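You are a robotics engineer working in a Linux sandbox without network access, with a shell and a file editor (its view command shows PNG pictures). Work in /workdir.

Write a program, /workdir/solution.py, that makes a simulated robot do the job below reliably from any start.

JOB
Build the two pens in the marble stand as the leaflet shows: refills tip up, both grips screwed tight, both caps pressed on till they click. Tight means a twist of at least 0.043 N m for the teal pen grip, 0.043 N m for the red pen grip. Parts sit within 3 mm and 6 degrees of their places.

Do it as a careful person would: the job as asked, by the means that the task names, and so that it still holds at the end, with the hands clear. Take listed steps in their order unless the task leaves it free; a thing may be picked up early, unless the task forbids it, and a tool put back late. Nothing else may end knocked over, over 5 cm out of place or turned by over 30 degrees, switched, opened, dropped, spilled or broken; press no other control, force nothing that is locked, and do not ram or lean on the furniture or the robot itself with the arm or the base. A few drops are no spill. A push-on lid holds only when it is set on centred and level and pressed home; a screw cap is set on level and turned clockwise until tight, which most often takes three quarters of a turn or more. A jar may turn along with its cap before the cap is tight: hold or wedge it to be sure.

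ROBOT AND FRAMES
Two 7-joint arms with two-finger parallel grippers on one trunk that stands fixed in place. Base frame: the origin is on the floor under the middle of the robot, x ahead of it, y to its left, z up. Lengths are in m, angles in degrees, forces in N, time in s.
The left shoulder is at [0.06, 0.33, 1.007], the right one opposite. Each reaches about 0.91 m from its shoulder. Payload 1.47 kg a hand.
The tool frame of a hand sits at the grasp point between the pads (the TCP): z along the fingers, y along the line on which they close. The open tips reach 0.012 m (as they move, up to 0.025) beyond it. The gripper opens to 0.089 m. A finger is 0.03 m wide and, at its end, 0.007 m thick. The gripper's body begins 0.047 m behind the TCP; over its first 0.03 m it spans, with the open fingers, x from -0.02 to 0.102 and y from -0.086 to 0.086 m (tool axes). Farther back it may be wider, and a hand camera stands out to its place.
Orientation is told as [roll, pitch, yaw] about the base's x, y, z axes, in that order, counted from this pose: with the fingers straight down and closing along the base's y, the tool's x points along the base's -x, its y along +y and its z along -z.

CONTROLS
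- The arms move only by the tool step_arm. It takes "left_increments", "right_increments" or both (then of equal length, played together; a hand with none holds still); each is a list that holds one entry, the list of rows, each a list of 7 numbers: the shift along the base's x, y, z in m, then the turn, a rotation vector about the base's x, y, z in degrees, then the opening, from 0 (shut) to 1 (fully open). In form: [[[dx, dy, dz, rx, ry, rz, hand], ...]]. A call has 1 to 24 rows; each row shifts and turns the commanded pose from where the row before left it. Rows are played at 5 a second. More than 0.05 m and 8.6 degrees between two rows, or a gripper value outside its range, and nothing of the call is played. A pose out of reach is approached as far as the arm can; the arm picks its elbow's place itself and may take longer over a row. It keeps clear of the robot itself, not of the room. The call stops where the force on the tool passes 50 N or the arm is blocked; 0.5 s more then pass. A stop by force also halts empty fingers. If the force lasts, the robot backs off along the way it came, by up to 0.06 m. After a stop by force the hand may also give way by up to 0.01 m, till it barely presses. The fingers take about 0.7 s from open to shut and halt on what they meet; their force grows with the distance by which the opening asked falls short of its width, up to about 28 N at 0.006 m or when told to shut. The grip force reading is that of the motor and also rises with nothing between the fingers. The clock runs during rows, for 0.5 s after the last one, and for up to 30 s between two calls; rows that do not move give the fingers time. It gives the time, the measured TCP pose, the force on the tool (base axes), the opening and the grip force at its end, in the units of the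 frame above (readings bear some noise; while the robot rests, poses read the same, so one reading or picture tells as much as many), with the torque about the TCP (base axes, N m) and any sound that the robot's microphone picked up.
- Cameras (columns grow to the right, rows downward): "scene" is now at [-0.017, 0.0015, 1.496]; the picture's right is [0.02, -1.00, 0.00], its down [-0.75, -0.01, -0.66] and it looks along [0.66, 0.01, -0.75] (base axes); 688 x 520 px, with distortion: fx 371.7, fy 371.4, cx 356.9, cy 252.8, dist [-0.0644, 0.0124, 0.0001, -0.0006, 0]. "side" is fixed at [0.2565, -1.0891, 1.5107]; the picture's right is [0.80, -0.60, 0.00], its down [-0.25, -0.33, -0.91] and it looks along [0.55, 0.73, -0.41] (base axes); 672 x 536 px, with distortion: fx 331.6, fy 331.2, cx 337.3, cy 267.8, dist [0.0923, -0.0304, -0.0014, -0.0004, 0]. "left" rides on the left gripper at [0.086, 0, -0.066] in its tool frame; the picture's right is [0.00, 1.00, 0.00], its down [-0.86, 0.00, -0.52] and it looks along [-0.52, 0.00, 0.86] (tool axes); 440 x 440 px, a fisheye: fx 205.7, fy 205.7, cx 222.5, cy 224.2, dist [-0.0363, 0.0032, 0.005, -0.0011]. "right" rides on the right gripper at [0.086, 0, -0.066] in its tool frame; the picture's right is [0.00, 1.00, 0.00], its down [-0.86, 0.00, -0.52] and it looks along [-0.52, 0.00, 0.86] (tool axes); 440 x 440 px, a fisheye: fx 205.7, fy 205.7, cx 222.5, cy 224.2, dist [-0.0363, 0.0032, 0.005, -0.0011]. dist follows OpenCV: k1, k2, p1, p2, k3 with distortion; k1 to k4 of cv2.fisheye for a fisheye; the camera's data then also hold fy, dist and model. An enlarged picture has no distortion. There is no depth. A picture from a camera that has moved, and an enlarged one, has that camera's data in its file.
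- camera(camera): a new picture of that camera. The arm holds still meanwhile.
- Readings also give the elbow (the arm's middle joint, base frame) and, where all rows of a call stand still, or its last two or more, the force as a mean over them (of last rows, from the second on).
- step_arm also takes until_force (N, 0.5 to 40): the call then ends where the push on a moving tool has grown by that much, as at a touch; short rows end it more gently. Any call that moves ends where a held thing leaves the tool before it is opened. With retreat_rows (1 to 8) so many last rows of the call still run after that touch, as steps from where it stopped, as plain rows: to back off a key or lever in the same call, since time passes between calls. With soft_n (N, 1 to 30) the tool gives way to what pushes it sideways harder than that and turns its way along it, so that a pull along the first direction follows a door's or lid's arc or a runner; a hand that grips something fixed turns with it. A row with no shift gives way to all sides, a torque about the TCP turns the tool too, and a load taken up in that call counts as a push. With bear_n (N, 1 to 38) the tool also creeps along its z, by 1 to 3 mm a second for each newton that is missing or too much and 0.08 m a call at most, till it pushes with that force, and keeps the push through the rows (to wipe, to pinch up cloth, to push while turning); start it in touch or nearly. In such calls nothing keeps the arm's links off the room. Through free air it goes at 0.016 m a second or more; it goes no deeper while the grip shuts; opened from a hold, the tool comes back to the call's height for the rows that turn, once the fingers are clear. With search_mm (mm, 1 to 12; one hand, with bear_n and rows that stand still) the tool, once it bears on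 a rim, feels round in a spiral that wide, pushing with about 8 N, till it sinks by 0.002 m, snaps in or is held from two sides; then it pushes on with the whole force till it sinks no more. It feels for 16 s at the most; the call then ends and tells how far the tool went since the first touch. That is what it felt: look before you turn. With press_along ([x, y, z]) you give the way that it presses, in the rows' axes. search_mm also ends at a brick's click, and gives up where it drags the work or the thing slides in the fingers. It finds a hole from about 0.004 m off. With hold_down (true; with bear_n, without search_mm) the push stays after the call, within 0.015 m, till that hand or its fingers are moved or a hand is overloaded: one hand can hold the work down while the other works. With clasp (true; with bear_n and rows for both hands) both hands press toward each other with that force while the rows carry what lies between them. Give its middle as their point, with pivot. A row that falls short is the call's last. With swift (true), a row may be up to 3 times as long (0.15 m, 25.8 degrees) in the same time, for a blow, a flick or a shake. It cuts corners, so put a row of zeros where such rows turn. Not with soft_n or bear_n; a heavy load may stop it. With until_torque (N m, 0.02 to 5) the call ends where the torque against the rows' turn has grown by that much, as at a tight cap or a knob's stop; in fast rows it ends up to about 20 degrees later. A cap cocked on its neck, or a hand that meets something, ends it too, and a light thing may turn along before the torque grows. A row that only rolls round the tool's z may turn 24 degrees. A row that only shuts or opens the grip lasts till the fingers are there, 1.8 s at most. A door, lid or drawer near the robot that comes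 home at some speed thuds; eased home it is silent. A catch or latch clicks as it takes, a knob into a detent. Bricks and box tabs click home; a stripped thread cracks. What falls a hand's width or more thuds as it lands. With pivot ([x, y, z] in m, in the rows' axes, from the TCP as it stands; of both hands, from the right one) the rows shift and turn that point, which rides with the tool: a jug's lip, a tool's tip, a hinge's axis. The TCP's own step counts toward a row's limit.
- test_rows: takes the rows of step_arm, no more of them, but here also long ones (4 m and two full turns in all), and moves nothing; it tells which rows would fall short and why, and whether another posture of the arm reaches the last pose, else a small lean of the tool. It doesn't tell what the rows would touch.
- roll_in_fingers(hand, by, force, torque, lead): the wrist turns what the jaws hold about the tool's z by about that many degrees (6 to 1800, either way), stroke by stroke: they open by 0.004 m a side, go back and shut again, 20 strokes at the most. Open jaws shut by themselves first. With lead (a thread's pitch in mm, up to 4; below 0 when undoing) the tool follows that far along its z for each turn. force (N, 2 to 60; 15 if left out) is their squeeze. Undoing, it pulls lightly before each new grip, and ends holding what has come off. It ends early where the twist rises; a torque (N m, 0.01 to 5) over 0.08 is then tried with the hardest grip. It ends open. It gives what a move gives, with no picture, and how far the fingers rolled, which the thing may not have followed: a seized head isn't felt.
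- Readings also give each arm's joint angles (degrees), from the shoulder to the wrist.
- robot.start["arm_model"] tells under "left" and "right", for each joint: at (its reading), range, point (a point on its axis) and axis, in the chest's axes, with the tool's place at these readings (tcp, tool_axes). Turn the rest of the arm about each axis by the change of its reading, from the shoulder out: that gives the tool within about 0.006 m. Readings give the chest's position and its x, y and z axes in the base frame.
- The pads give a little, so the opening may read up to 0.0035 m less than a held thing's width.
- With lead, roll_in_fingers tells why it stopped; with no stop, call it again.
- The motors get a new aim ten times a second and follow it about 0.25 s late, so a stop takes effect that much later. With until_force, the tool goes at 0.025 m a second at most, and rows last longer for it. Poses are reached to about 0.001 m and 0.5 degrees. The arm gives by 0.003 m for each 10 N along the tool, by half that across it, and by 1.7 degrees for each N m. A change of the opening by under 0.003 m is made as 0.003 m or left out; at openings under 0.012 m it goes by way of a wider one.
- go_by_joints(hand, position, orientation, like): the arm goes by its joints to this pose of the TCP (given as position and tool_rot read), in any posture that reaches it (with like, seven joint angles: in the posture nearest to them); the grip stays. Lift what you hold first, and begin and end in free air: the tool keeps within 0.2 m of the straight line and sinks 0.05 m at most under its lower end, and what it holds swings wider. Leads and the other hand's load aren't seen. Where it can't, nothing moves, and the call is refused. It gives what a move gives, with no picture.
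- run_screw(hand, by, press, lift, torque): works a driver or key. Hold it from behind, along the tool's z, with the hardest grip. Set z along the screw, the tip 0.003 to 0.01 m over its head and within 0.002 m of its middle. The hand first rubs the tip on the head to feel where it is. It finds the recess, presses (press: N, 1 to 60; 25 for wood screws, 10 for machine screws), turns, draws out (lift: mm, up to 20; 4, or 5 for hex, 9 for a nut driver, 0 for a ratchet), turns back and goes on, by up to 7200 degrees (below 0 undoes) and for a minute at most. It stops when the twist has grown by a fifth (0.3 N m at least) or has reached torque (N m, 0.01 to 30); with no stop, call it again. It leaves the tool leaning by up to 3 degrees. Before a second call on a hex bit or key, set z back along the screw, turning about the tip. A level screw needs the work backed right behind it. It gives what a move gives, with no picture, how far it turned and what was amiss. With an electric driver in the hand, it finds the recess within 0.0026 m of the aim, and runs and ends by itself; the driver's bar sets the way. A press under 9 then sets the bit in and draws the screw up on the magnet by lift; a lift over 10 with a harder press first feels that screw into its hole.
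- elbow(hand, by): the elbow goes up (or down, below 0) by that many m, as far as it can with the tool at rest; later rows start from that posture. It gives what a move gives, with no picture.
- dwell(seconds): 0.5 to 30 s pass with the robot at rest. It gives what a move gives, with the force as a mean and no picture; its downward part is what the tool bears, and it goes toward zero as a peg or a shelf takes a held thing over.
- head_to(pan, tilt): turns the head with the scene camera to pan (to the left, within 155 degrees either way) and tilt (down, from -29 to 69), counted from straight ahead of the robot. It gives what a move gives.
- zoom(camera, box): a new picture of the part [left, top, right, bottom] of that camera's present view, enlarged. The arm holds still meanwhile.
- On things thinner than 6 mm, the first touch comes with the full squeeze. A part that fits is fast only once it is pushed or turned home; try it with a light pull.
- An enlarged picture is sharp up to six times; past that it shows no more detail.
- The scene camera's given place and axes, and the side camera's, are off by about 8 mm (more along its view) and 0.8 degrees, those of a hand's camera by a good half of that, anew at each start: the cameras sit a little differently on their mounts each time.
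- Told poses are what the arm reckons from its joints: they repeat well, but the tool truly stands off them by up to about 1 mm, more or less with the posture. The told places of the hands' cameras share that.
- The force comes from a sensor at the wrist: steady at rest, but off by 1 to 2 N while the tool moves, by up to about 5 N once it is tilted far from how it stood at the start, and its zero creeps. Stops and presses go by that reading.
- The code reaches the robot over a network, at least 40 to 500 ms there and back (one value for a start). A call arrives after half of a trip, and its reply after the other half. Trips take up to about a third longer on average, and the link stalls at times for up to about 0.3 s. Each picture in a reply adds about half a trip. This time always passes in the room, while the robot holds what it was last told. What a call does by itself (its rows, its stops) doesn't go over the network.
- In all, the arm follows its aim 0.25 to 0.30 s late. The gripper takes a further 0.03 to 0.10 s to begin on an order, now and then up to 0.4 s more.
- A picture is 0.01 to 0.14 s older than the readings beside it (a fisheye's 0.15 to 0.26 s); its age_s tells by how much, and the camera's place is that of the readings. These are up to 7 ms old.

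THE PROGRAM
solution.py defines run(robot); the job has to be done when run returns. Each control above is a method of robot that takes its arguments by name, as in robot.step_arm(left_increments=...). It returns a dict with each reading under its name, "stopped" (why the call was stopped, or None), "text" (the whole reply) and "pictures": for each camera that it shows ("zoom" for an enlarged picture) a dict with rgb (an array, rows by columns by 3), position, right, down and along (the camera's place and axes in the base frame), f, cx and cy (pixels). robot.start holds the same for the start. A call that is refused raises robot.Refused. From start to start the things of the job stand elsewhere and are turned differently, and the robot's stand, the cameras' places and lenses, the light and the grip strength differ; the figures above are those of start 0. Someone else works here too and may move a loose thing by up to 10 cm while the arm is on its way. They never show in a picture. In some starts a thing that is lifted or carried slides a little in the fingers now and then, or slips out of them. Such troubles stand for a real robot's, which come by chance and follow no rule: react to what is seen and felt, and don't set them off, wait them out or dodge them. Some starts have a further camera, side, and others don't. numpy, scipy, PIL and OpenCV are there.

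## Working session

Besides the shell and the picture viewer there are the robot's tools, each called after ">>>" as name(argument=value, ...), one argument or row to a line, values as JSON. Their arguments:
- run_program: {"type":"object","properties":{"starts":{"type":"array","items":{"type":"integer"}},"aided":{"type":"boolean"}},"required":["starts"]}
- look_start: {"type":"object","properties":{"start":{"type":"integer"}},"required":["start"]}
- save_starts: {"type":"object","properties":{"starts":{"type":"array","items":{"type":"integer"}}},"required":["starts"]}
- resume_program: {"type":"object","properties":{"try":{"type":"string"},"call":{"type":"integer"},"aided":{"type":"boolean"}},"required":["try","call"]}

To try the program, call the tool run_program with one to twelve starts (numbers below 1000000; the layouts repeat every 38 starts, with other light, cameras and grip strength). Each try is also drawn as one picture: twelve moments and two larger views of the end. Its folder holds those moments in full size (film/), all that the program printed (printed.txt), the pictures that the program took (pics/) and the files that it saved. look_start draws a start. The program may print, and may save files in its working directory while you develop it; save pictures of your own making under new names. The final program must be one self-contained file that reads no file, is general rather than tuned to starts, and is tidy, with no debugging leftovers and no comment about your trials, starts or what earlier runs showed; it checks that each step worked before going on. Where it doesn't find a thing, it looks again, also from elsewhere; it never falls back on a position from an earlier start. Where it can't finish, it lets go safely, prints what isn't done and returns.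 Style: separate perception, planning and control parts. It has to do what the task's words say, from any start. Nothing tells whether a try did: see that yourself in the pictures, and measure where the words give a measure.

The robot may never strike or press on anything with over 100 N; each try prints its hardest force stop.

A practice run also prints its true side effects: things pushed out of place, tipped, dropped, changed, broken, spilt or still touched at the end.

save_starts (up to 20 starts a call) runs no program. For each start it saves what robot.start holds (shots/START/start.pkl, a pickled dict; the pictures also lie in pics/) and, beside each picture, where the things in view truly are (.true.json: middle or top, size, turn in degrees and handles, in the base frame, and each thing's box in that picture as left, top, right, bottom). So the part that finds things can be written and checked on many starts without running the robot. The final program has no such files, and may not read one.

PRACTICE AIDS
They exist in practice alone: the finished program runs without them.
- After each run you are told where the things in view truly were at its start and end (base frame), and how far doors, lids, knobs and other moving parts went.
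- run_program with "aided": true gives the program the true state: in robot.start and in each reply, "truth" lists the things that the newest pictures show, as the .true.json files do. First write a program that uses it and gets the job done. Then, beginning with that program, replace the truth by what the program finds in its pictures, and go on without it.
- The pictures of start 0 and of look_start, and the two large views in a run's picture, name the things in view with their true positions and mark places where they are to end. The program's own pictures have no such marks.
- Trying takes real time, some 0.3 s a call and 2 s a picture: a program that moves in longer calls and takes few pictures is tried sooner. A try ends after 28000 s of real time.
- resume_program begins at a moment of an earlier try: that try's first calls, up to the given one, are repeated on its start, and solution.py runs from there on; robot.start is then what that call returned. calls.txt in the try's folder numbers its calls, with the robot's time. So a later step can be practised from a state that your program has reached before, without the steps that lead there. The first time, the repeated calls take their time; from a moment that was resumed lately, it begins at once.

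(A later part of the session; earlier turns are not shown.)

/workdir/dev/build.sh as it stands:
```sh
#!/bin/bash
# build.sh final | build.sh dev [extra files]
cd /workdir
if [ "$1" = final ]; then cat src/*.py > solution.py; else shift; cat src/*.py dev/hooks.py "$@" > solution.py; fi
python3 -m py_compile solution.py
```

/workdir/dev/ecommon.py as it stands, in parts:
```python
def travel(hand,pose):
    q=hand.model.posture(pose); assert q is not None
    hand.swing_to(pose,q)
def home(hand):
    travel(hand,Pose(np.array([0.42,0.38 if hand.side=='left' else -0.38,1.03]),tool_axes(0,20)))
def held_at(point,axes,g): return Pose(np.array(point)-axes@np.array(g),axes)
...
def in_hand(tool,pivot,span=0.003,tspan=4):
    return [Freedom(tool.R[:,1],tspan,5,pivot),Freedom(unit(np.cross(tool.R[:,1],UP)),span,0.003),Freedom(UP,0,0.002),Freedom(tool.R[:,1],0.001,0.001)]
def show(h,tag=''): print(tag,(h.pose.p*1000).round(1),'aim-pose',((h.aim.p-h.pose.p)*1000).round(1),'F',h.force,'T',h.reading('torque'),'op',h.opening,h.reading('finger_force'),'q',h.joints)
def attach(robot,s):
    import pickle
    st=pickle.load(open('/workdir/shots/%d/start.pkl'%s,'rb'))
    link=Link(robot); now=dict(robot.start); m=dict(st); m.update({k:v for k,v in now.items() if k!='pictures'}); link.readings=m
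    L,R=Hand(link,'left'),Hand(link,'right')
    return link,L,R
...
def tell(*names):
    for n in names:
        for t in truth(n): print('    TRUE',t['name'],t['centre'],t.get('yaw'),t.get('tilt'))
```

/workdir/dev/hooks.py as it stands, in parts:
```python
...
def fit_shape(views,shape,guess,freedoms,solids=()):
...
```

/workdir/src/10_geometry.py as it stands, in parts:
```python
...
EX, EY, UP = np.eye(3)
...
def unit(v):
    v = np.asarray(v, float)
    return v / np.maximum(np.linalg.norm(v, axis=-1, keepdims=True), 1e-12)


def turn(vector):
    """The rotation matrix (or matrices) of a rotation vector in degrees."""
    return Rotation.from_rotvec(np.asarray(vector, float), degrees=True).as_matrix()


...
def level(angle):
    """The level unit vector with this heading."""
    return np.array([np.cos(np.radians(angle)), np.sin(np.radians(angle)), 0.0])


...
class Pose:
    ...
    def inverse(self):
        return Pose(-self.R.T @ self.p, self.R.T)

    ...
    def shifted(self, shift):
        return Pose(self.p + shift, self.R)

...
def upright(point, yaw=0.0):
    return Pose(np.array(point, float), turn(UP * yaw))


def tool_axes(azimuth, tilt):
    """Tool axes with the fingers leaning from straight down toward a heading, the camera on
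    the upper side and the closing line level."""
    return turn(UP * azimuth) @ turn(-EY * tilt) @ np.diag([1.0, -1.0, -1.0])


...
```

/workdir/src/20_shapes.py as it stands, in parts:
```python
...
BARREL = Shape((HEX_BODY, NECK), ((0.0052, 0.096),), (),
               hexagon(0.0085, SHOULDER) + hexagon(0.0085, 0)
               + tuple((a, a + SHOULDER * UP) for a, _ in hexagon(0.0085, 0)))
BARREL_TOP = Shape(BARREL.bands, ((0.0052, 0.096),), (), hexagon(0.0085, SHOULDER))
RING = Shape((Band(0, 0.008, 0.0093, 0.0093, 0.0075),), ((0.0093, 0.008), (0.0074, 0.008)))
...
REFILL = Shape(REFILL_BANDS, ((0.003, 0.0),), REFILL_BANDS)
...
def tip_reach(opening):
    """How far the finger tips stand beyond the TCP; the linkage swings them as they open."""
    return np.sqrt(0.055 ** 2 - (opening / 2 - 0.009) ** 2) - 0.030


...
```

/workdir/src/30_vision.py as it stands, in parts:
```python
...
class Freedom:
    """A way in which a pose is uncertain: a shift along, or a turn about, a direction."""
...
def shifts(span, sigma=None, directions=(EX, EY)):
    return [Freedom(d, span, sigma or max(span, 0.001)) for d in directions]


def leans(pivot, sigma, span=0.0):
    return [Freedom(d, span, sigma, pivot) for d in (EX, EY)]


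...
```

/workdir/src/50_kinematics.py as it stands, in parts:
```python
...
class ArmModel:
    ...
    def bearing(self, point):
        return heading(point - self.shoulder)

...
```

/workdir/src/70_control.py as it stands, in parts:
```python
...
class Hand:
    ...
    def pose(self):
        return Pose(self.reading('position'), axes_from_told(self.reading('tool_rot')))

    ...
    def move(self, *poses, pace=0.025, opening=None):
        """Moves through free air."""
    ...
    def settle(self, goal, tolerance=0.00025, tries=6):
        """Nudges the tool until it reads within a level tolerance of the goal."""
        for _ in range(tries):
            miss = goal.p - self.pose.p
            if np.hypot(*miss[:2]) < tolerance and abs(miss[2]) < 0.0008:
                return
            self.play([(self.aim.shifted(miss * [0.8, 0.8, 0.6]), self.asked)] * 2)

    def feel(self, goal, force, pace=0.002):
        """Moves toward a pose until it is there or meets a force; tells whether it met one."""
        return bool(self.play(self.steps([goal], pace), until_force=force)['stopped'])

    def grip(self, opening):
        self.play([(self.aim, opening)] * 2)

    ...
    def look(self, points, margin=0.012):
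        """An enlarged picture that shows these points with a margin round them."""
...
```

```bash
cd /workdir && grep -E "^cal" runs/008_start12/printed.txt; tail -3 runs/008_start12/calls.txt; ls runs/008_start12/
```

```text
cal [-0.00161, 0.00103, -0.01075] [0.225, -0.349, 0.237] [[0.62012, 0.08055, 0.77983], [0.62014, -0.01001, 0.77983]] 1.268218464721855 [5, 5]
cal [-0.00118, 0.00202, -0.01273] [0.19, 0.178, 0.163] [[0.62039, 0.07931, 0.77998], [0.62011, -0.01135, 0.77998]] 1.5999238211380613 [5, 5]
92 129.1 s zoom
93 131.3 s step_arm
94 133.4 s go_by_joints
calls.txt
film
film.png
fit001_0.jpg
fit002_0.jpg
fit003_0.jpg
fit004_0.jpg
fit005_0.jpg
fit006_0.jpg
fit007_0.jpg
fit008_0.jpg
fit009_0.jpg
fit010_0.jpg
fit011_0.jpg
fit012_0.jpg
pics
printed.txt
solution.py
view004.npz
view006.npz
view008.npz
view010.npz
view012.npz
view015.npz
view017.npz
view019.npz
view021.npz
view023.npz
view027.npz
view040.npz
view048.npz
view061.npz
view066.npz
view073.npz
view081.npz
view092.npz
```

View /workdir/runs/008_start12/film.png

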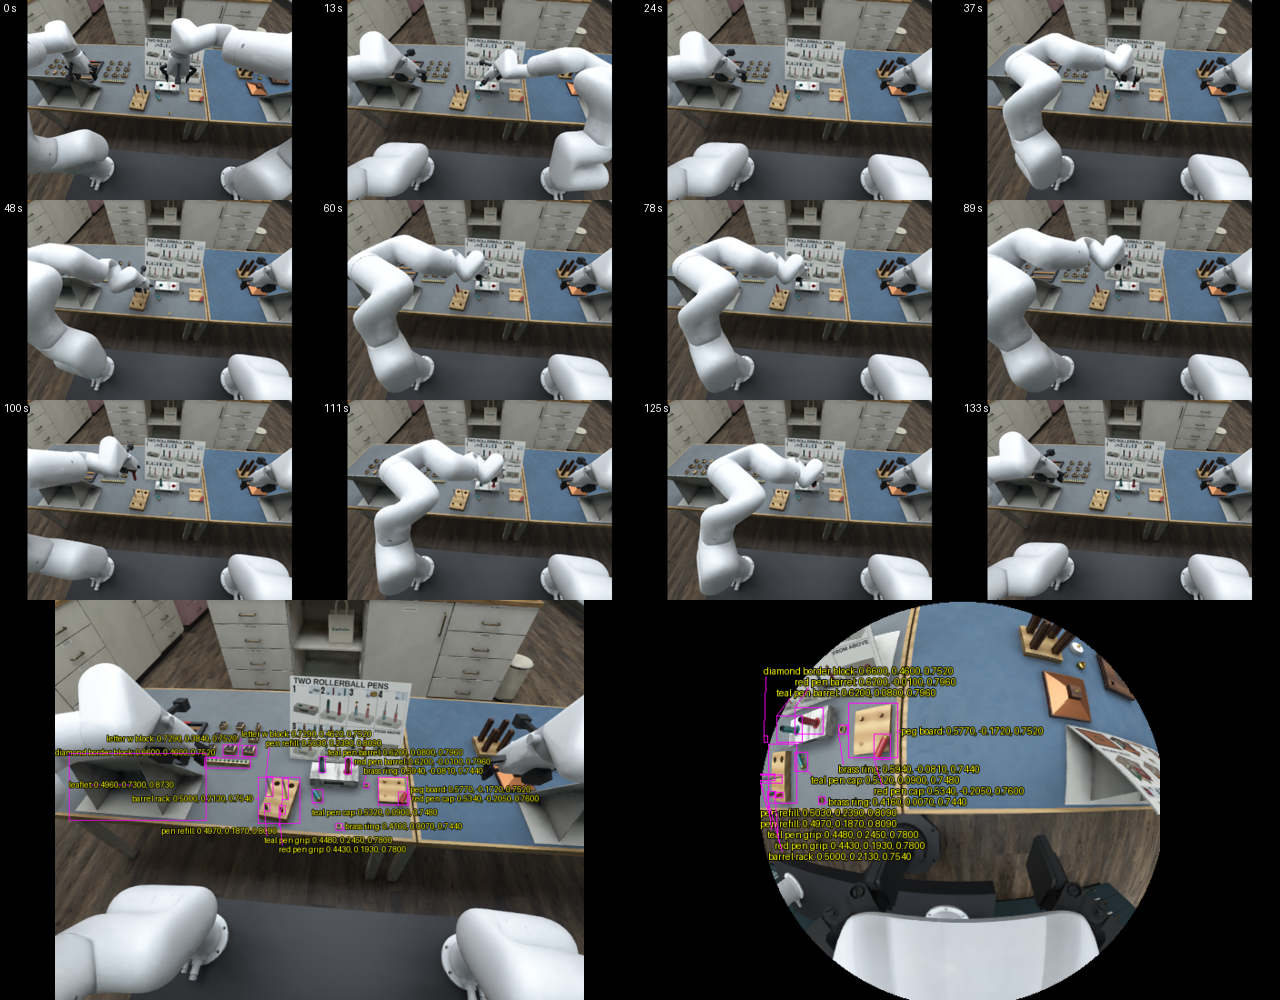

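```bash
cd /workdir && cat >> dev/ecommon.py <<'E'
def attach12(robot):
    link,L,R=attach(robot,12)
    R.correction=Pose(np.array([-0.00161, 0.00103, -0.01075]),turn([0.225, -0.349, 0.237]))
    L.correction=Pose(np.array([-0.0014, 0.0022, -0.0126]),turn([0.14, 0.2, 0.06]))
    return link,L,R
HOLES=np.array([[.62,.08,.78],[.62,-.01,.78]])
def rise(h,z=0.96,opening=None): h.move(h.aim.shifted(UP*max(0,z-h.aim.p[2])),opening=opening)
E
cat > dev/e6.py <<'E'
def run(robot):
    link,L,R=attach12(robot)
    for h,P,hole,tilt in ((L,[0.416,0.007,0.74],HOLES[0],15),(R,[0.594,-0.081,0.74],HOLES[1],30)):
        g=upright(P); az=h.model.bearing(g.p) if h is L else 0
        A=tool_axes(az,tilt); op=0.030
        def at(g,z): return held_at(g.p-level(az)*0.003+UP*z,A,[-0.016,0,tip_reach(0.018)])
        h.grip(op)
        travel(h,at(g,0.18)); h.move(at(g,0.025))
        v=h.look(g.at(0.004),0.018)
        f=fit_shape([v],RING,g,shifts(0.005)+[Freedom(UP,0,0.002)])
        g=upright(np.r_[f.pose.p[:2],0.74])
        h.move(at(g,0.004),pace=0.008); h.settle(at(g,0.004),0.0004)
        met=h.feel(at(g,-0.004),3,pace=0.001); show(h,'touch %s'%met); print('corner',h.pose([-0.016,0,tip_reach(op)]))
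        T=h.aim.shifted(UP*0.0012); h.move(T); show(h,'off'); print('corner',h.pose([-0.016,0,tip_reach(op)]))
        h.grip(0); show(h,'shut'); tell('ring')
        held=h.pose.inverse@g
        h.move(h.aim.shifted(UP*0.02),pace=0.005); show(h,'up')
        rise(h)
        az2=h.model.bearing(hole); dz=turn(UP*(az2-az))
        barrel=upright(hole-UP*0.032)
        goal=Pose(barrel.at(0.100)-level(az2)*0.025,dz)
        travel(h,(goal@held.inverse).shifted(UP*0.08)); h.move(goal@held.inverse)
        v=h.look([goal.p,barrel.at(0.096)],0.014)
        g=v.tool@held
        f=fit_shape([v],RING,g,shifts(0.003)+[Freedom(UP,0,0.001)]+leans(g.at(0.004),2))
        f=fit_shape([v],RING,g,shifts(0.003)+[Freedom(UP,0,0.0003)])
        held=v.tool.inverse@f.pose
        s=fit_shape([v],BARREL_TOP,barrel,shifts(0.003)+[Freedom(UP,0,0.001),Freedom(UP,0,2,barrel.p)],[(RING,f.pose)])
        T=Pose(np.r_[s.pose.p[:2],barrel.p[2]+0.099],dz)@held.inverse
        h.move(T,pace=0.01); h.settle(T); show(h,'aligned')
        v=h.look([barrel.at(0.1)],0.014)
        f=fit_shape([v],RING,v.tool@held,shifts(0.001)+[Freedom(UP,0,0.0003)])
        met=h.feel(h.aim.shifted(-UP*0.016),3,pace=0.001); show(h,'feel %s'%met); print('foot',(h.pose@held).p)
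        v=h.look([barrel.at(0.09)],0.014); tell('ring','barrel')
        h.grip(0.03); show(h,'open')
        h.move(h.aim.shifted(UP*0.02),pace=0.01)
        v=h.look([barrel.at(0.09)],0.014); tell('ring','barrel')
        f=fit_shape([v],RING,upright(barrel.at(0.088)),shifts(0.002)+[Freedom(UP,0.002,0.003)])
        rise(h); home(h)
E
dev/build.sh dev dev/ecommon.py dev/e6.py
```

```text
(no output)
```

>>> resume_program(
  try="008_start12",
  call=94,
  aided=true,
)

```text
start 12: the program ran to its end; ended at 209 s after 54 calls; force stops 0; side effects: none; picture: runs/009_start12/film.png
truly, at the start (base frame, m): teal pen barrel middle [0.552, 0.181, 0.794], turned -96.0 degrees; brass ring middle [0.594, -0.081, 0.744], turned -162.0 degrees; pen refill middle [0.503, 0.239, 0.809], turned -96.0 degrees; red pen barrel middle [0.558, 0.233, 0.794], turned -96.0 degrees; brass ring middle [0.416, 0.007, 0.744], turned -46.0 degrees; pen refill middle [0.497, 0.187, 0.809], turned -96.0 degrees; teal pen grip middle [0.448, 0.245, 0.78], turned -96.0 degrees; teal pen cap middle [0.532, 0.09, 0.748], turned -57.0 degrees; red pen grip middle [0.443, 0.193, 0.78], turned -96.0 degrees; red pen cap middle [0.534, -0.205, 0.76], turned 62.0 degrees; marble pen stand middle [0.62, 0.035, 0.76], turned -90.0 degrees; peg board middle [0.577, -0.172, 0.752], turned -90.0 degrees; diamond border block middle [0.66, 0.46, 0.752], turned 89.0 degrees; leaflet middle [0.496, 0.73, 0.873], turned 90.0 degrees; barrel rack middle [0.5, 0.213, 0.754], turned -96.0 degrees; letter w block middle [0.729, 0.462, 0.752], turned 87.0 degrees
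truly, at the end (base frame, m): teal pen barrel middle [0.62, 0.08, 0.796], turned -90.0 degrees; brass ring middle [0.62, -0.01, 0.84], turned -133.0 degrees; pen refill middle [0.503, 0.239, 0.809], turned -96.0 degrees; red pen barrel middle [0.62, -0.01, 0.796], turned -90.0 degrees; brass ring middle [0.621, 0.079, 0.84], turned -28.0 degrees; pen refill middle [0.497, 0.187, 0.809], turned -96.0 degrees; teal pen grip middle [0.448, 0.245, 0.78], turned -96.0 degrees; teal pen cap middle [0.532, 0.09, 0.748], turned -57.0 degrees; red pen grip middle [0.443, 0.193, 0.78], turned -96.0 degrees; red pen cap middle [0.534, -0.205, 0.76], turned 62.0 degrees; barrel rack middle [0.5, 0.213, 0.754], turned -96.0 degrees; diamond border block middle [0.66, 0.46, 0.752], turned 89.0 degrees; peg board middle [0.577, -0.172, 0.752], turned -90.0 degrees; letter w block middle [0.729, 0.384, 0.752], turned 86.0 degrees; leaflet middle [0.496, 0.73, 0.873], turned 90.0 degrees; letter w block middle [0.729, 0.462, 0.752], turned 87.0 degrees
anged by as much as was asked; the '}
touch True [592.  -80.2 769.2] aim-pose [ 0.1 -0.1  0. ] F [ 0.3 -0.7  0. ] T [0.06 0.01 0.02] op 0.0301 0.0 q [ 48.5  33.1 -25.6 121.8 -36.2   1.4  65.7]
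corner [ 0.59053078 -0.08024562  0.73983106]
off [592.  -80.1 770.1] aim-pose [ 0.1 -0.2  0.3] F [ 0.2 -0.7 -0.3] T [ 0.07 -0.01  0.03] op 0.0301 0.0 q [ 48.5  33.  -25.5 121.8 -36.1   1.5  65.7]
corner [ 0.59053078 -0.08014562  0.74073106]
shut [592.  -80.1 770.2] aim-pose [ 0.1 -0.2  0.2] F [ 0.2 -0.7 -0.4] T [ 0.08 -0.02  0.03] op 0.0189 27.6 q [ 48.5  33.  -25.5 121.8 -36.1   1.5  65.7]
    TRUE brass ring [0.594, -0.08, 0.744] -162.0 0
    TRUE brass ring [0.621, 0.079, 0.84] -28.0 0
up [592.3 -80.4 790.1] aim-pose [-0.2  0.1  0.3] F [ 0.2 -0.6 -0.4] T [0.07 0.   0.02] op 0.0189 27.8 q [ 47.2  29.5 -23.9 122.4 -35.7   4.3  63.7]
  fit008 RING q0.69 [598.3 -21.3 847.5] d [ 0.1  0.5 -0.1] ax [-0.8 -0.4] yaw 29.7 [39]
  fit009 RING q0.64 [598.2 -21.4 847.6] d [ 0.   0.5 -0. ] ax [-0.   0.2] yaw 29.7 [39]
  fit010 BARREL_TOP q0.97 [620.2  -9.4 749. ] d [0.2 0.6 1. ] ax [0. 0.] yaw -0.0 [39]
aligned [618.2 -10.3 877.2] aim-pose [ 0.6 -0.4  0.1] F [ 0.  -0.7 -0.1] T [0.06 0.   0.01] op 0.0189 28.1 q [ 31.4  23.8  -1.6 114.    0.9  12.3  -0.5]
  fit011 RING q0.68 [619.8  -9.2 847.3] d [ 0.1 -0.1 -0. ] ax [-0.   0.2] yaw 29.7 [47]
   call 48 step_arm {'until_force': 3} [0.6187, -0.0102, 0.8659] F [-0.1, -0.5, 0.7] T [0.05, 0.01, 0.01] op 0.0189 28.3 {'stopped': 'stopped in row 17 (right hand): the force on the tool changed by as much as was asked; the'}
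feel True [618.7 -10.2 865.9] aim-pose [ 0.1 -0.5  0. ] F [-0.1 -0.5  0.7] T [0.05 0.01 0.01] op 0.0189 28.3 q [ 31.3  25.1  -1.4 114.1   0.9  10.9  -0.5]
foot [ 0.62035382 -0.00910783  0.83566842]
    TRUE brass ring [0.62, -0.009, 0.84] -133.0 0
    TRUE brass ring [0.621, 0.079, 0.84] -28.0 0
    TRUE teal pen barrel [0.62, 0.08, 0.796] -90.0 0
    TRUE red pen barrel [0.62, -0.01, 0.796] -90.0 0
    TRUE barrel rack [0.5, 0.213, 0.754] -96.0 0
open [618.8 -10.2 865.9] aim-pose [ 0.  -0.5  0. ] F [ 0.  -0.5  0. ] T [0.05 0.01 0.02] op 0.0301 0.1 q [ 31.3  25.1  -1.4 114.    0.9  10.8  -0.5]
    TRUE brass ring [0.62, -0.01, 0.84] -133.0 0
    TRUE brass ring [0.621, 0.079, 0.84] -28.0 0
    TRUE teal pen barrel [0.62, 0.08, 0.796] -90.0 0
    TRUE red pen barrel [0.62, -0.01, 0.796] -90.0 0
    TRUE barrel rack [0.5, 0.213, 0.754] -96.0 0
  fit012 RING q0.95 [620.3  -8.9 836.2] d [0.3 1.1 0.2] ax [0. 0.] yaw 0.0 [52]
```

```bash
cd /workdir && grep -v TRUE runs/009_start12/printed.txt | cut -c1-200 | head -30; tail -1 runs/009_start12/calls.txt; cat dev/mont.py; python3 dev/mont.py 4 400 runs/009_start12/fit00{1,3,4,5,6,7,9}_0.jpg runs/009_start12/fit01{0,1,2}_0.jpg
```

```text
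  fit001 RING q0.91 [416.1   6.5 739.9] d [ 0.1 -0.5 -0.1] ax [0. 0.] yaw 0.0 [4]
   call 7 step_arm {'until_force': 3} [0.4206, 0.0036, 0.7682] F [0.2, 0.1, 0.3] T [0.01, 0.06, 0.0] op 0.0304 0.0 {'stopped': 'stopped in row 7 (left hand): the force on the tool changed by as much a
touch True [420.6   3.6 768.2] aim-pose [-0.2 -1.5 -0.1] F [0.2 0.1 0.3] T [0.01 0.06 0.  ] op 0.0304 0.0 q [ 39.2  18.    2.4 138.5  -3.1   8.3   1.8]
corner [0.41403202 0.00963957 0.74018071]
off [420.7   3.5 768.9] aim-pose [-0.3 -1.4  0.4] F [0.4 0.  0. ] T [ 0.    0.06 -0.01] op 0.0304 0.0 q [ 39.2  17.9   2.4 138.5  -3.1   8.4   1.8]
corner [0.41413202 0.00953957 0.74088071]
shut [420.7   3.6 768.8] aim-pose [-0.3 -1.5  0.5] F [0.4 0.  0. ] T [0.   0.06 0.  ] op 0.0192 28.3 q [ 39.2  17.9   2.4 138.5  -3.1   8.4   1.8]
up [420.8   3.  789. ] aim-pose [-0.4 -0.9  0.3] F [ 0.3 -0.2 -0.3] T [0.01 0.04 0.  ] op 0.0192 27.5 q [ 38.7  14.5   3.1 138.5  -2.6  11.7   1.5]
  fit002 RING q0.58 [598.5  92.2 849.2] d [0.4 0.8 0.4] ax [-0.6  0.1] yaw 18.1 [14]
  fit003 RING q0.57 [598.3  92.3 848.8] d [0.2 0.9 0. ] ax [-0.2 -0. ] yaw 18.1 [14]
  fit004 BARREL_TOP q1.00 [620.3  78.9 748.5] d [ 0.3 -1.1  0.5] ax [0. 0.] yaw 0.3 [14]
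aligned [625.3  76.9 875.5] aim-pose [-0.7 -1.4 -0.5] F [0.3 0.  0. ] T [-0.01  0.04  0.  ] op 0.0192 27.7 q [ 2.350e+01  2.410e+01  7.000e-01  1.057e+02 -4.000e-01  3.470e+01
 -1.000e-01]
  fit005 RING q0.79 [620.2  78.8 846.4] d [-0.  -0.  -0.1] ax [-0.2 -0. ] yaw 18.1 [19]
   call 20 step_arm {'until_force': 3} [0.6257, 0.0764, 0.8651] F [0.3, -0.1, 0.6] T [0.02, 0.07, 0.02] op 0.0192 27.9 {'stopped': 'stopped in row 16 (left hand): the force on the tool changed by as m
feel True [625.7  76.4 865.1] aim-pose [-1.1 -0.9  0. ] F [ 0.3 -0.1  0.6] T [0.02 0.07 0.02] op 0.0192 27.9 q [ 2.35e+01  2.52e+01  7.00e-01  1.06e+02 -5.00e-01  3.34e+01 -1.00e-01]
foot [0.62069532 0.07864033 0.83631722]
open [625.7  76.4 865. ] aim-pose [-1.1 -0.9  0.1] F [ 0.5 -0.1  0. ] T [0.02 0.08 0.  ] op 0.0301 0.0 q [ 2.35e+01  2.52e+01  7.00e-01  1.06e+02 -5.00e-01  3.34e+01 -1.00e-01]
  fit006 RING q0.97 [620.6  78.7 835.9] d [ 0.6 -1.3 -0.1] ax [0. 0.] yaw 0.0 [24]
  fit007 RING q0.81 [593.8 -80.3 739. ] d [-0.2  0.7 -1. ] ax [0. 0.] yaw 0.0 [30]
   call 32 step_arm {'until_force': 3} [0.592, -0.0802, 0.7692] F [0.3, -0.7, 0.0] T [0.06, 0.01, 0.02] op 0.0301 0.0 {'stopped': 'stopped in row 8 (right hand): the force on the tool changed by as mu
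touch True [592.  -80.2 769.2] aim-pose [ 0.1 -0.1  0. ] F [ 0.3 -0.7  0. ] T [0.06 0.01 0.02] op 0.0301 0.0 q [ 48.5  33.1 -25.6 121.8 -36.2   1.4  65.7]
corner [ 0.59053078 -0.08024562  0.73983106]
off [592.  -80.1 770.1] aim-pose [ 0.1 -0.2  0.3] F [ 0.2 -0.7 -0.3] T [ 0.07 -0.01  0.03] op 0.0301 0.0 q [ 48.5  33.  -25.5 121.8 -36.1   1.5  65.7]
corner [ 0.59053078 -0.08014562  0.74073106]
shut [592.  -80.1 770.2] aim-pose [ 0.1 -0.2  0.2] F [ 0.2 -0.7 -0.4] T [ 0.08 -0.02  0.03] op 0.0189 27.6 q [ 48.5  33.  -25.5 121.8 -36.1   1.5  65.7]
up [592.3 -80.4 790.1] aim-pose [-0.2  0.1  0.3] F [ 0.2 -0.6 -0.4] T [0.07 0.   0.02] op 0.0189 27.8 q [ 47.2  29.5 -23.9 122.4 -35.7   4.3  63.7]
  fit008 RING q0.69 [598.3 -21.3 847.5] d [ 0.1  0.5 -0.1] ax [-0.8 -0.4] yaw 29.7 [39]
  fit009 RING q0.64 [598.2 -21.4 847.6] d [ 0.   0.5 -0. ] ax [-0.   0.2] yaw 29.7 [39]
  fit010 BARREL_TOP q0.97 [620.2  -9.4 749. ] d [0.2 0.6 1. ] ax [0. 0.] yaw -0.0 [39]
148 209.3 s go_by_joints
import sys,glob
from PIL import Image, ImageDraw
def mont(fs,out,cols=3,size=None):
    ims=[Image.open(f).convert('RGB') for f in fs]
    if size: ims=[i.resize((size,int(size*i.height/i.width))) for i in ims]
    w=max(i.width for i in ims); h=max(i.height for i in ims)
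    W=Image.new('RGB',(w*cols,h*((len(ims)+cols-1)//cols)))
    for k,(i,f) in enumerate(zip(ims,fs)):
        ImageDraw.Draw(i).text((3,3),f.split('/')[-1],fill=(255,255,0))
        W.paste(i,((k%cols)*w,(k//cols)*h))
    W.save(out)
if __name__=='__main__':
    mont(sys.argv[3:],'/workdir/pics/m.png',int(sys.argv[1]),int(sys.argv[2]) or None)
```

View /workdir/pics/m.png

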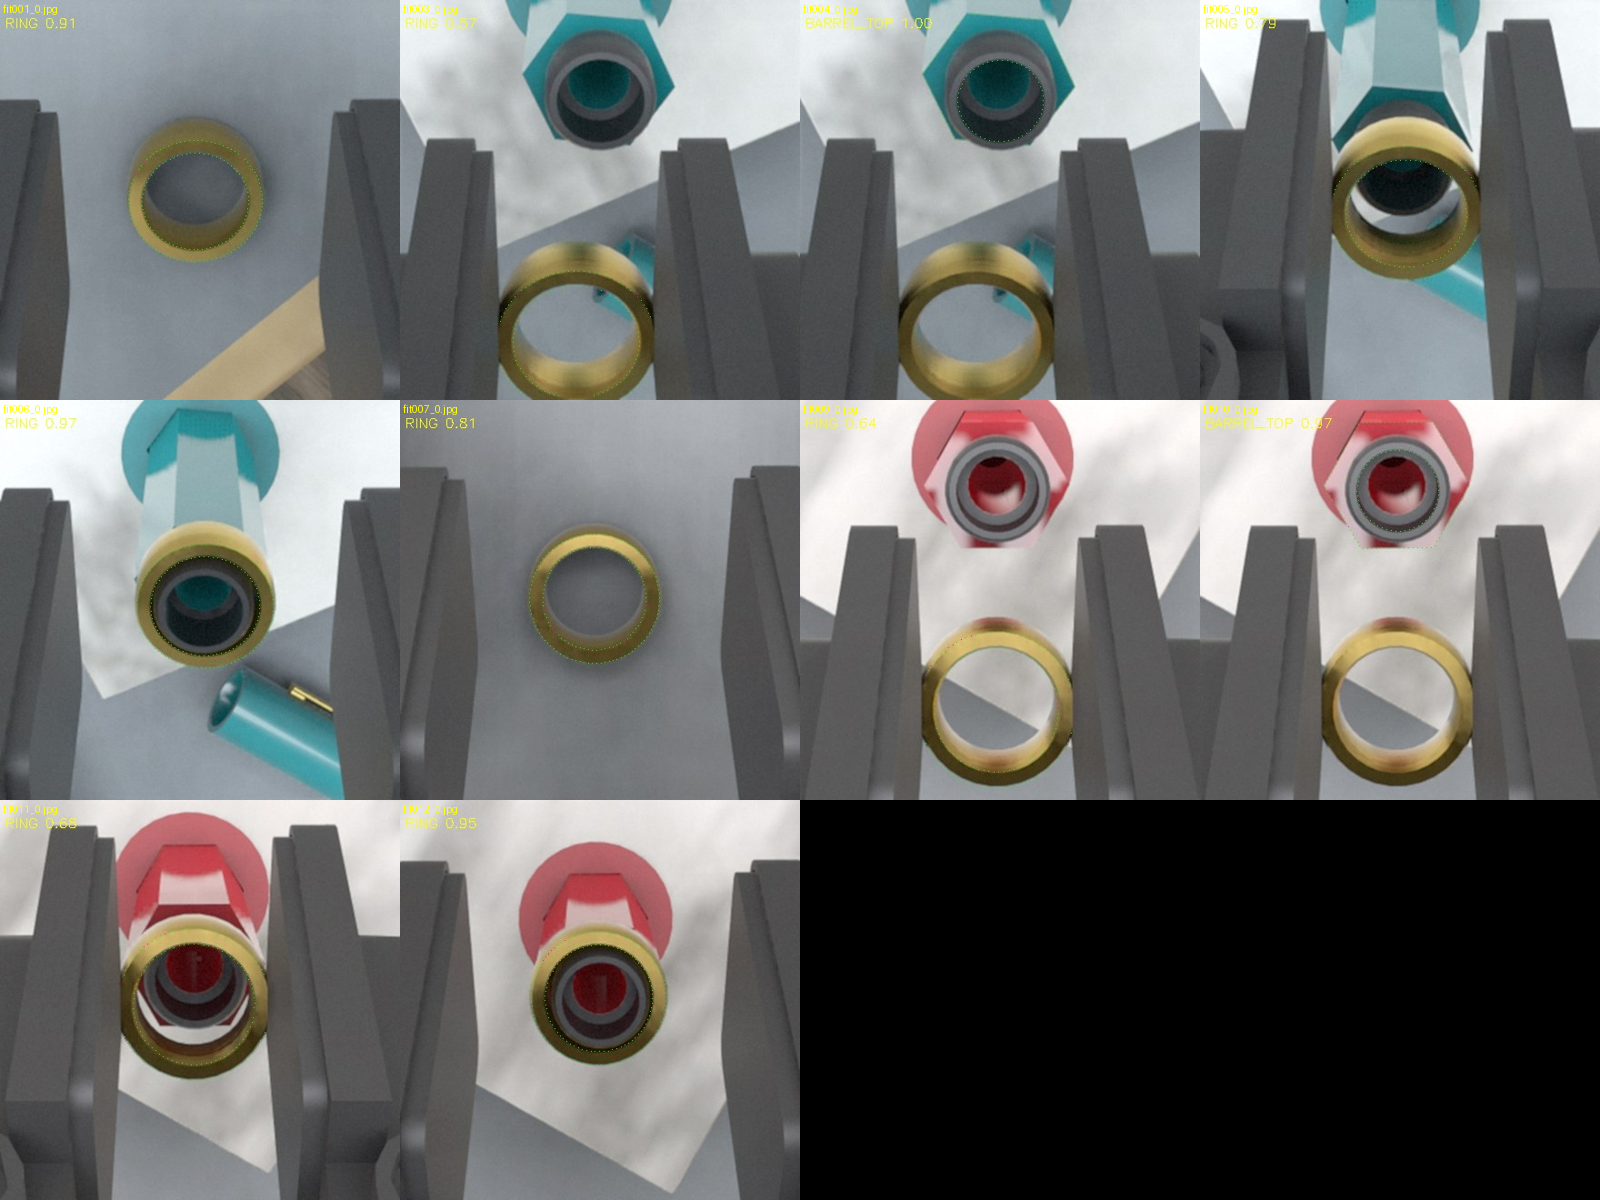

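```bash
cd /workdir && cat > dev/e7.py <<'E'
def run(robot):
    link,L,R=attach12(robot); h=L
    for P,hole,tilt in (([0.497,0.187,0.746],HOLES[1],30),([0.503,0.239,0.746],HOLES[0],30)):
        g=upright(P); az=-6
        A=tool_axes(az,tilt); op=0.024
        def at(g,z): return held_at(g.p-level(az)*0.003+UP*z,A,[-0.016,0,tip_reach(0.006)])
        h.grip(op)
        travel(h,at(g,0.2)); h.move(at(g,0.135))
        v=h.look([g.at(0.126),g.at(0.05)],0.014)
        f=fit_shape([v],REFILL,g,shifts(0.005)+[Freedom(UP,0,0.001)]+leans(g.at(0.01),1.5))
        g=f.pose; g=Pose(np.r_[g.p[:2],0.746],g.R)
        top=upright(g.at(0.095)-UP*0.095)
        h.move(at(top,0.088),pace=0.012); h.settle(at(top,0.088),0.0004)
        v=h.look([g.at(0.126),g.at(0.05)],0.014)
        f=fit_shape([v],REFILL,g,shifts(0.002)+[Freedom(UP,0,0.001)]+leans(g.at(0.01),1.5))
        h.grip(0); show(h,'shut'); tell('refill')
        held=h.pose.inverse@g
        h.move(h.aim.shifted(UP*0.03),pace=0.005); show(h,'up')
        rise(h,1.0)
        az2=h.model.bearing(hole); dz=turn(UP*(az2-az))
        barrel=upright(hole-UP*0.032)
        goal=Pose(barrel.at(0.102)-level(az2)*0.016,dz)
        travel(h,(goal@held.inverse).shifted(UP*0.03)); h.move(goal@held.inverse)
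        for it in range(2):
            g=h.pose@held
            v=h.look([g.p,g.at(0.126),barrel.at(0.096)],0.016)
            v2=h.look([g.p,barrel.at(0.096)],0.016)
            g=v.tool@held
            f=fit_shape([v2,v],REFILL,g,in_hand(v.tool,g.at(0.095))+[Freedom(unit(np.cross(v.tool.R[:,1],UP)),1,1,g.at(0.095))])
            held=v.tool.inverse@f.pose; tell('refill'); print('centre',f.pose.at(0.063))
            if it==0: s=fit_shape([v2],BARREL_TOP,barrel,shifts(0.003)+[Freedom(UP,0,0.001)],[(REFILL,f.pose),(RING,upright(barrel.at(0.088)))])
            T=Pose(np.r_[s.pose.p[:2],barrel.p[2]+0.099],dz)@held.inverse
            h.move(T,pace=0.01); h.settle(T); show(h,'aligned')
        met=h.feel(h.aim.shifted(-UP*0.016),2,pace=0.001); show(h,'feel %s'%met); print('foot',(h.pose@held).p)
        if not met:
            met=h.feel(h.aim.shifted(-UP*0.08),3,pace=0.004); show(h,'feel %s'%met); print('foot',(h.pose@held).p,'corner',h.pose([-0.016,0,tip_reach(0.006)]))
        v=h.look([barrel.at(0.11)],0.024); tell('refill')
        h.grip(0.024); show(h,'open')
        h.move(h.aim.shifted(UP*0.035),pace=0.01)
        v=h.look([barrel.at(0.11)],0.024); tell('refill')
        f=fit_shape([v],REFILL,upright(barrel.at(0.005)),shifts(0.002)+[Freedom(UP,0.004,0.004)],[(BARREL,barrel)])
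        rise(h,1.0)
    home(h)
E
dev/build.sh dev dev/ecommon.py dev/e7.py
```

```text
(no output)
```

>>> resume_program(
  try="009_start12",
  call=148,
  aided=true,
)

```text
start 12: the program ran to its end; ended at 300 s after 68 calls; force stops 0; side effects: none; picture: runs/010_start12/film.png
truly, at the start (base frame, m): teal pen barrel middle [0.552, 0.181, 0.794], turned -96.0 degrees; brass ring middle [0.594, -0.081, 0.744], turned -162.0 degrees; pen refill middle [0.503, 0.239, 0.809], turned -96.0 degrees; red pen barrel middle [0.558, 0.233, 0.794], turned -96.0 degrees; brass ring middle [0.416, 0.007, 0.744], turned -46.0 degrees; pen refill middle [0.497, 0.187, 0.809], turned -96.0 degrees; teal pen grip middle [0.448, 0.245, 0.78], turned -96.0 degrees; teal pen cap middle [0.532, 0.09, 0.748], turned -57.0 degrees; red pen grip middle [0.443, 0.193, 0.78], turned -96.0 degrees; red pen cap middle [0.534, -0.205, 0.76], turned 62.0 degrees; marble pen stand middle [0.62, 0.035, 0.76], turned -90.0 degrees; peg board middle [0.577, -0.172, 0.752], turned -90.0 degrees; diamond border block middle [0.66, 0.46, 0.752], turned 89.0 degrees; leaflet middle [0.496, 0.73, 0.873], turned 90.0 degrees; barrel rack middle [0.5, 0.213, 0.754], turned -96.0 degrees; letter w block middle [0.729, 0.462, 0.752], turned 87.0 degrees
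truly, at the end (base frame, m): teal pen barrel middle [0.62, 0.08, 0.796], turned -90.0 degrees; brass ring middle [0.62, -0.01, 0.84], turned -133.0 degrees; pen refill middle [0.621, 0.079, 0.816], turned -115.0 degrees; red pen barrel middle [0.62, -0.01, 0.796], turned -90.0 degrees; brass ring middle [0.62, 0.08, 0.84], turned -30.0 degrees; pen refill middle [0.62, -0.011, 0.816], turned -122.0 degrees; teal pen grip middle [0.448, 0.245, 0.78], turned -96.0 degrees; teal pen cap middle [0.532, 0.09, 0.748], turned -57.0 degrees; red pen grip middle [0.443, 0.193, 0.78], turned -96.0 degrees; red pen cap middle [0.534, -0.205, 0.76], turned 62.0 degrees; barrel rack middle [0.5, 0.213, 0.754], turned -96.0 degrees; diamond border block middle [0.66, 0.46, 0.752], turned 89.0 degrees; peg board middle [0.577, -0.172, 0.752], turned -90.0 degrees; letter w block middle [0.729, 0.384, 0.752], turned 86.0 degrees; leaflet middle [0.496, 0.73, 0.873], turned 90.0 degrees; letter w block middle [0.729, 0.462, 0.752], turned 87.0 degrees
-1.6 -0.5  0.1] ax [ 1.6 -0. ] yaw -0.0 [35]
  fit008 REFILL q0.70 [500.6 238.6 746.4] d [-0.8  0.1  0.4] ax [ 1.8 -0.1] yaw 0.0 [43]
shut [502.  238.3 863.6] aim-pose [-0.1  0.5  0.3] F [ 0.7 -0.2  0.4] T [0.02 0.13 0.02] op 0.0061 27.8 q [-10.6  -4.4  18.8 154.7 -23.9  -0.5  26.8]
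    TRUE pen refill [0.503, 0.238, 0.809] -96.0 0
    TRUE pen refill [0.62, -0.011, 0.816] -122.0 0
up [502.8 238.5 893.7] aim-pose [-0.9  0.3  0.2] F [ 0.6 -0.2  0.3] T [0.02 0.1  0.03] op 0.0061 27.3 q [  0.7  -9.9  10.5 154.3  -9.5   5.7  15. ]
  fit009 REFILL q0.30 [609.4  82.3 849.7] d [ 4.5 -3.8 -0.4] ax [-3.2  2.1] yaw -18.2 [50, 49]
    TRUE pen refill [0.605, 0.086, 0.913] -115.0 2
    TRUE pen refill [0.62, -0.011, 0.816] -122.0 0
centre [0.60585644 0.08461456 0.9125787 ]
  fit010 BARREL_TOP q0.66 [620.3  79.  748.3] d [ 0.3 -1.   0.3] ax [0. 0.] yaw 0.0 [50]
aligned [620.4  80.2 965. ] aim-pose [-0.4 -0.4 -0.1] F [ 0.7 -0.2  0.4] T [0.02 0.13 0.01] op 0.0061 26.5 q [ 15.3  11.2   9.1 114.7  -4.9  26.5   3.5]
  fit011 REFILL q0.55 [615.8  82.9 847.7] d [-5.2  3.   1.3] ax [ 2.5 -1.6] yaw -18.3 [59, 58]
    TRUE pen refill [0.619, 0.081, 0.911] -115.0 2
    TRUE pen refill [0.62, -0.011, 0.816] -122.0 0
centre [0.61858274 0.08106075 0.91066279]
aligned [619.8  79.3 964.2] aim-pose [-0.1  0.1 -0. ] F [ 0.7 -0.2  0.6] T [0.04 0.14 0.01] op 0.0061 27.0 q [ 15.2  10.3   9.1 117.7  -5.1  21.2   3.7]
feel False [619.5  79.6 948.8] aim-pose [ 0.2 -0.2 -0.6] F [ 0.9 -0.2  0.6] T [0.03 0.15 0.  ] op 0.0061 27.3 q [ 15.5  11.6   8.7 118.8  -5.8  19.    4.3]
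foot [0.62040322 0.07958761 0.8316303 ]
   call 62 step_arm {'until_force': 3} [0.6193, 0.0787, 0.873] F [0.6, 0.0, 1.6] T [0.03, 0.15, -0.01] op 0.0061 27.4 {'stopped': 'stopped in row 20 (left hand): the force on the tool changed by as much as was asked; the '}
feel True [619.3  78.7 873. ] aim-pose [ 0.4  0.7 -0. ] F [0.6 0.  1.6] T [ 0.03  0.15 -0.01] op 0.0061 27.4 q [ 18.2  19.6   5.2 121.8 -10.3   7.8   8.3]
foot [0.62027563 0.07884668 0.75583097] corner [0.61844161 0.07937308 0.84361454]
    TRUE pen refill [0.621, 0.079, 0.819] -115.0 1
    TRUE pen refill [0.62, -0.011, 0.816] -122.0 0
open [619.3  78.8 872.9] aim-pose [0.4 0.6 0.1] F [ 0.8 -0.1  0.7] T [ 0.02  0.16 -0.01] op 0.024 0.1 q [ 18.2  19.6   5.2 121.8 -10.3   7.8   8.3]
    TRUE pen refill [0.621, 0.079, 0.816] -115.0 0
    TRUE pen refill [0.62, -0.011, 0.816] -122.0 0
  fit012 REFILL q0.62 [620.8  78.9 753.5] d [ 0.8 -1.1  0.5] ax [0. 0.] yaw 0.0 [66]
```

```bash
cd /workdir && cat runs/010_start12/printed.txt | cut -c1-160 | head -32; tail -1 runs/010_start12/calls.txt; python3 dev/mont.py 4 400 runs/010_start12/fit00{1_0,2_0,3_0,3_1,5_0,5_1,6_0,7_0,9_0,9_1}.jpg runs/010_start12/fit011_{0,1}.jpg
```

```text
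  fit001 REFILL q0.84 [495.7 186.8 746.1] d [-1.3 -0.2  0.1] ax [ 1.4 -0. ] yaw 0.0 [4]
  fit002 REFILL q0.68 [494.8 186.6 746.3] d [-0.9 -0.2  0.3] ax [1.3 0.1] yaw -0.0 [6]
shut [496.7 187.  863. ] aim-pose [-0.1 -0.1  0.3] F [0.6 0.  0.2] T [-0.01  0.1   0.02] op 0.0061 27.3 q [-18.2  -3.   31.5 150.6 -43.6   3.1  50.5]
    TRUE pen refill [0.503, 0.239, 0.809] -96.0 0
    TRUE pen refill [0.497, 0.187, 0.809] -96.0 0
up [496.8 186.7 893.7] aim-pose [-0.2  0.2 -0.4] F [ 0.8 -0.1 -0.1] T [0.   0.09 0.01] op 0.0061 27.6 q [ -5.5  -9.   23.  151.9 -19.2   7.3  30.4]
  fit003 REFILL q0.91 [607.5  -4.5 849.4] d [ 1.6 -0.8 -0.1] ax [-1.4  0.9] yaw -25.1 [13, 12]
    TRUE pen refill [0.503, 0.239, 0.809] -96.0 0
    TRUE pen refill [0.606, -0.003, 0.912] -121.0 2
centre [ 0.60603685 -0.00343633  0.91238236]
  fit004 BARREL_TOP q0.84 [620.3 -10.9 748.2] d [ 0.3 -0.9  0.2] ax [0. 0.] yaw 0.0 [13]
aligned [619.6 -10.  964.5] aim-pose [0.3 0.6 0.5] F [ 0.7 -0.2  0.2] T [ 0.02  0.11 -0.01] op 0.0061 27.4 q [ 30.9  17.8   0.4 106.5   0.5  25.8  -0.4]
  fit005 REFILL q0.71 [618.1 -10.3 848.3] d [-1.5  0.5  1.2] ax [ 1.  -0.1] yaw -25.2 [22, 21]
    TRUE pen refill [0.503, 0.239, 0.809] -96.0 0
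    TRUE pen refill [0.62, -0.01, 0.91] -121.0 0
centre [ 0.61926501 -0.01046156  0.9113175 ]
aligned [619.7 -10.4 963.3] aim-pose [-0.1  1.   0.3] F [ 0.6 -0.3  0.1] T [0.02 0.08 0.  ] op 0.0061 27.1 q [ 30.9  17.6   0.4 107.6   0.4  24.   -0.4]
feel False [620.  -10.4 947.5] aim-pose [-0.4  1.   0.1] F [ 0.6 -0.2  0.3] T [0.04 0.11 0.  ] op 0.0061 27.4 q [ 30.8  18.9   0.5 108.5   0.4  21.8  -0.4]
foot [ 0.62032156 -0.01166325  0.83150932]
   call 26 step_arm {'until_force': 3} [0.62, -0.0101, 0.873] F [0.8, -0.1, 0.7] T [0.02, 0.11, -0.01] op 0.0061 27.3 {'stopped': 'stopped in row 20 (left hand)
feel True [620.  -10.1 873. ] aim-pose [-0.4  0.7 -0.2] F [ 0.8 -0.1  0.7] T [ 0.02  0.11 -0.01] op 0.0061 27.3 q [ 30.6  26.    0.7 111.7   0.2  11.5  -0.3]
foot [ 0.62032156 -0.01136325  0.75700932] corner [ 0.61898317 -0.00963521  0.84361556]
    TRUE pen refill [0.503, 0.239, 0.809] -96.0 0
    TRUE pen refill [0.621, -0.011, 0.819] -122.0 0
open [620.  -10.2 873. ] aim-pose [-0.4  0.8 -0.2] F [ 0.5 -0.3  0.4] T [0.04 0.09 0.01] op 0.024 0.0 q [ 30.6  26.    0.7 111.7   0.2  11.5  -0.3]
    TRUE pen refill [0.503, 0.239, 0.809] -96.0 0
    TRUE pen refill [0.62, -0.011, 0.816] -122.0 0
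  fit006 REFILL q0.42 [620.5 -12.2 753. ] d [ 0.5 -2.2  0. ] ax [0. 0.] yaw 0.0 [30]
  fit007 REFILL q0.83 [501.4 238.5 746.1] d [-1.6 -0.5  0.1] ax [ 1.6 -0. ] yaw -0.0 [35]
  fit008 REFILL q0.70 [500.6 238.6 746.4] d [-0.8  0.1  0.4] ax [ 1.8 -0.1] yaw 0.0 [43]
shut [502.  238.3 863.6] aim-pose [-0.1  0.5  0.3] F [ 0.7 -0.2  0.4] T [0.02 0.13 0.02] op 0.0061 27.8 q [-10.6  -4.4  18.8 154.7 -23.9  -0.5  26.8]
    TRUE pen refill [0.503, 0.238, 0.809] -96.0 0
216 300.1 s go_by_joints
```

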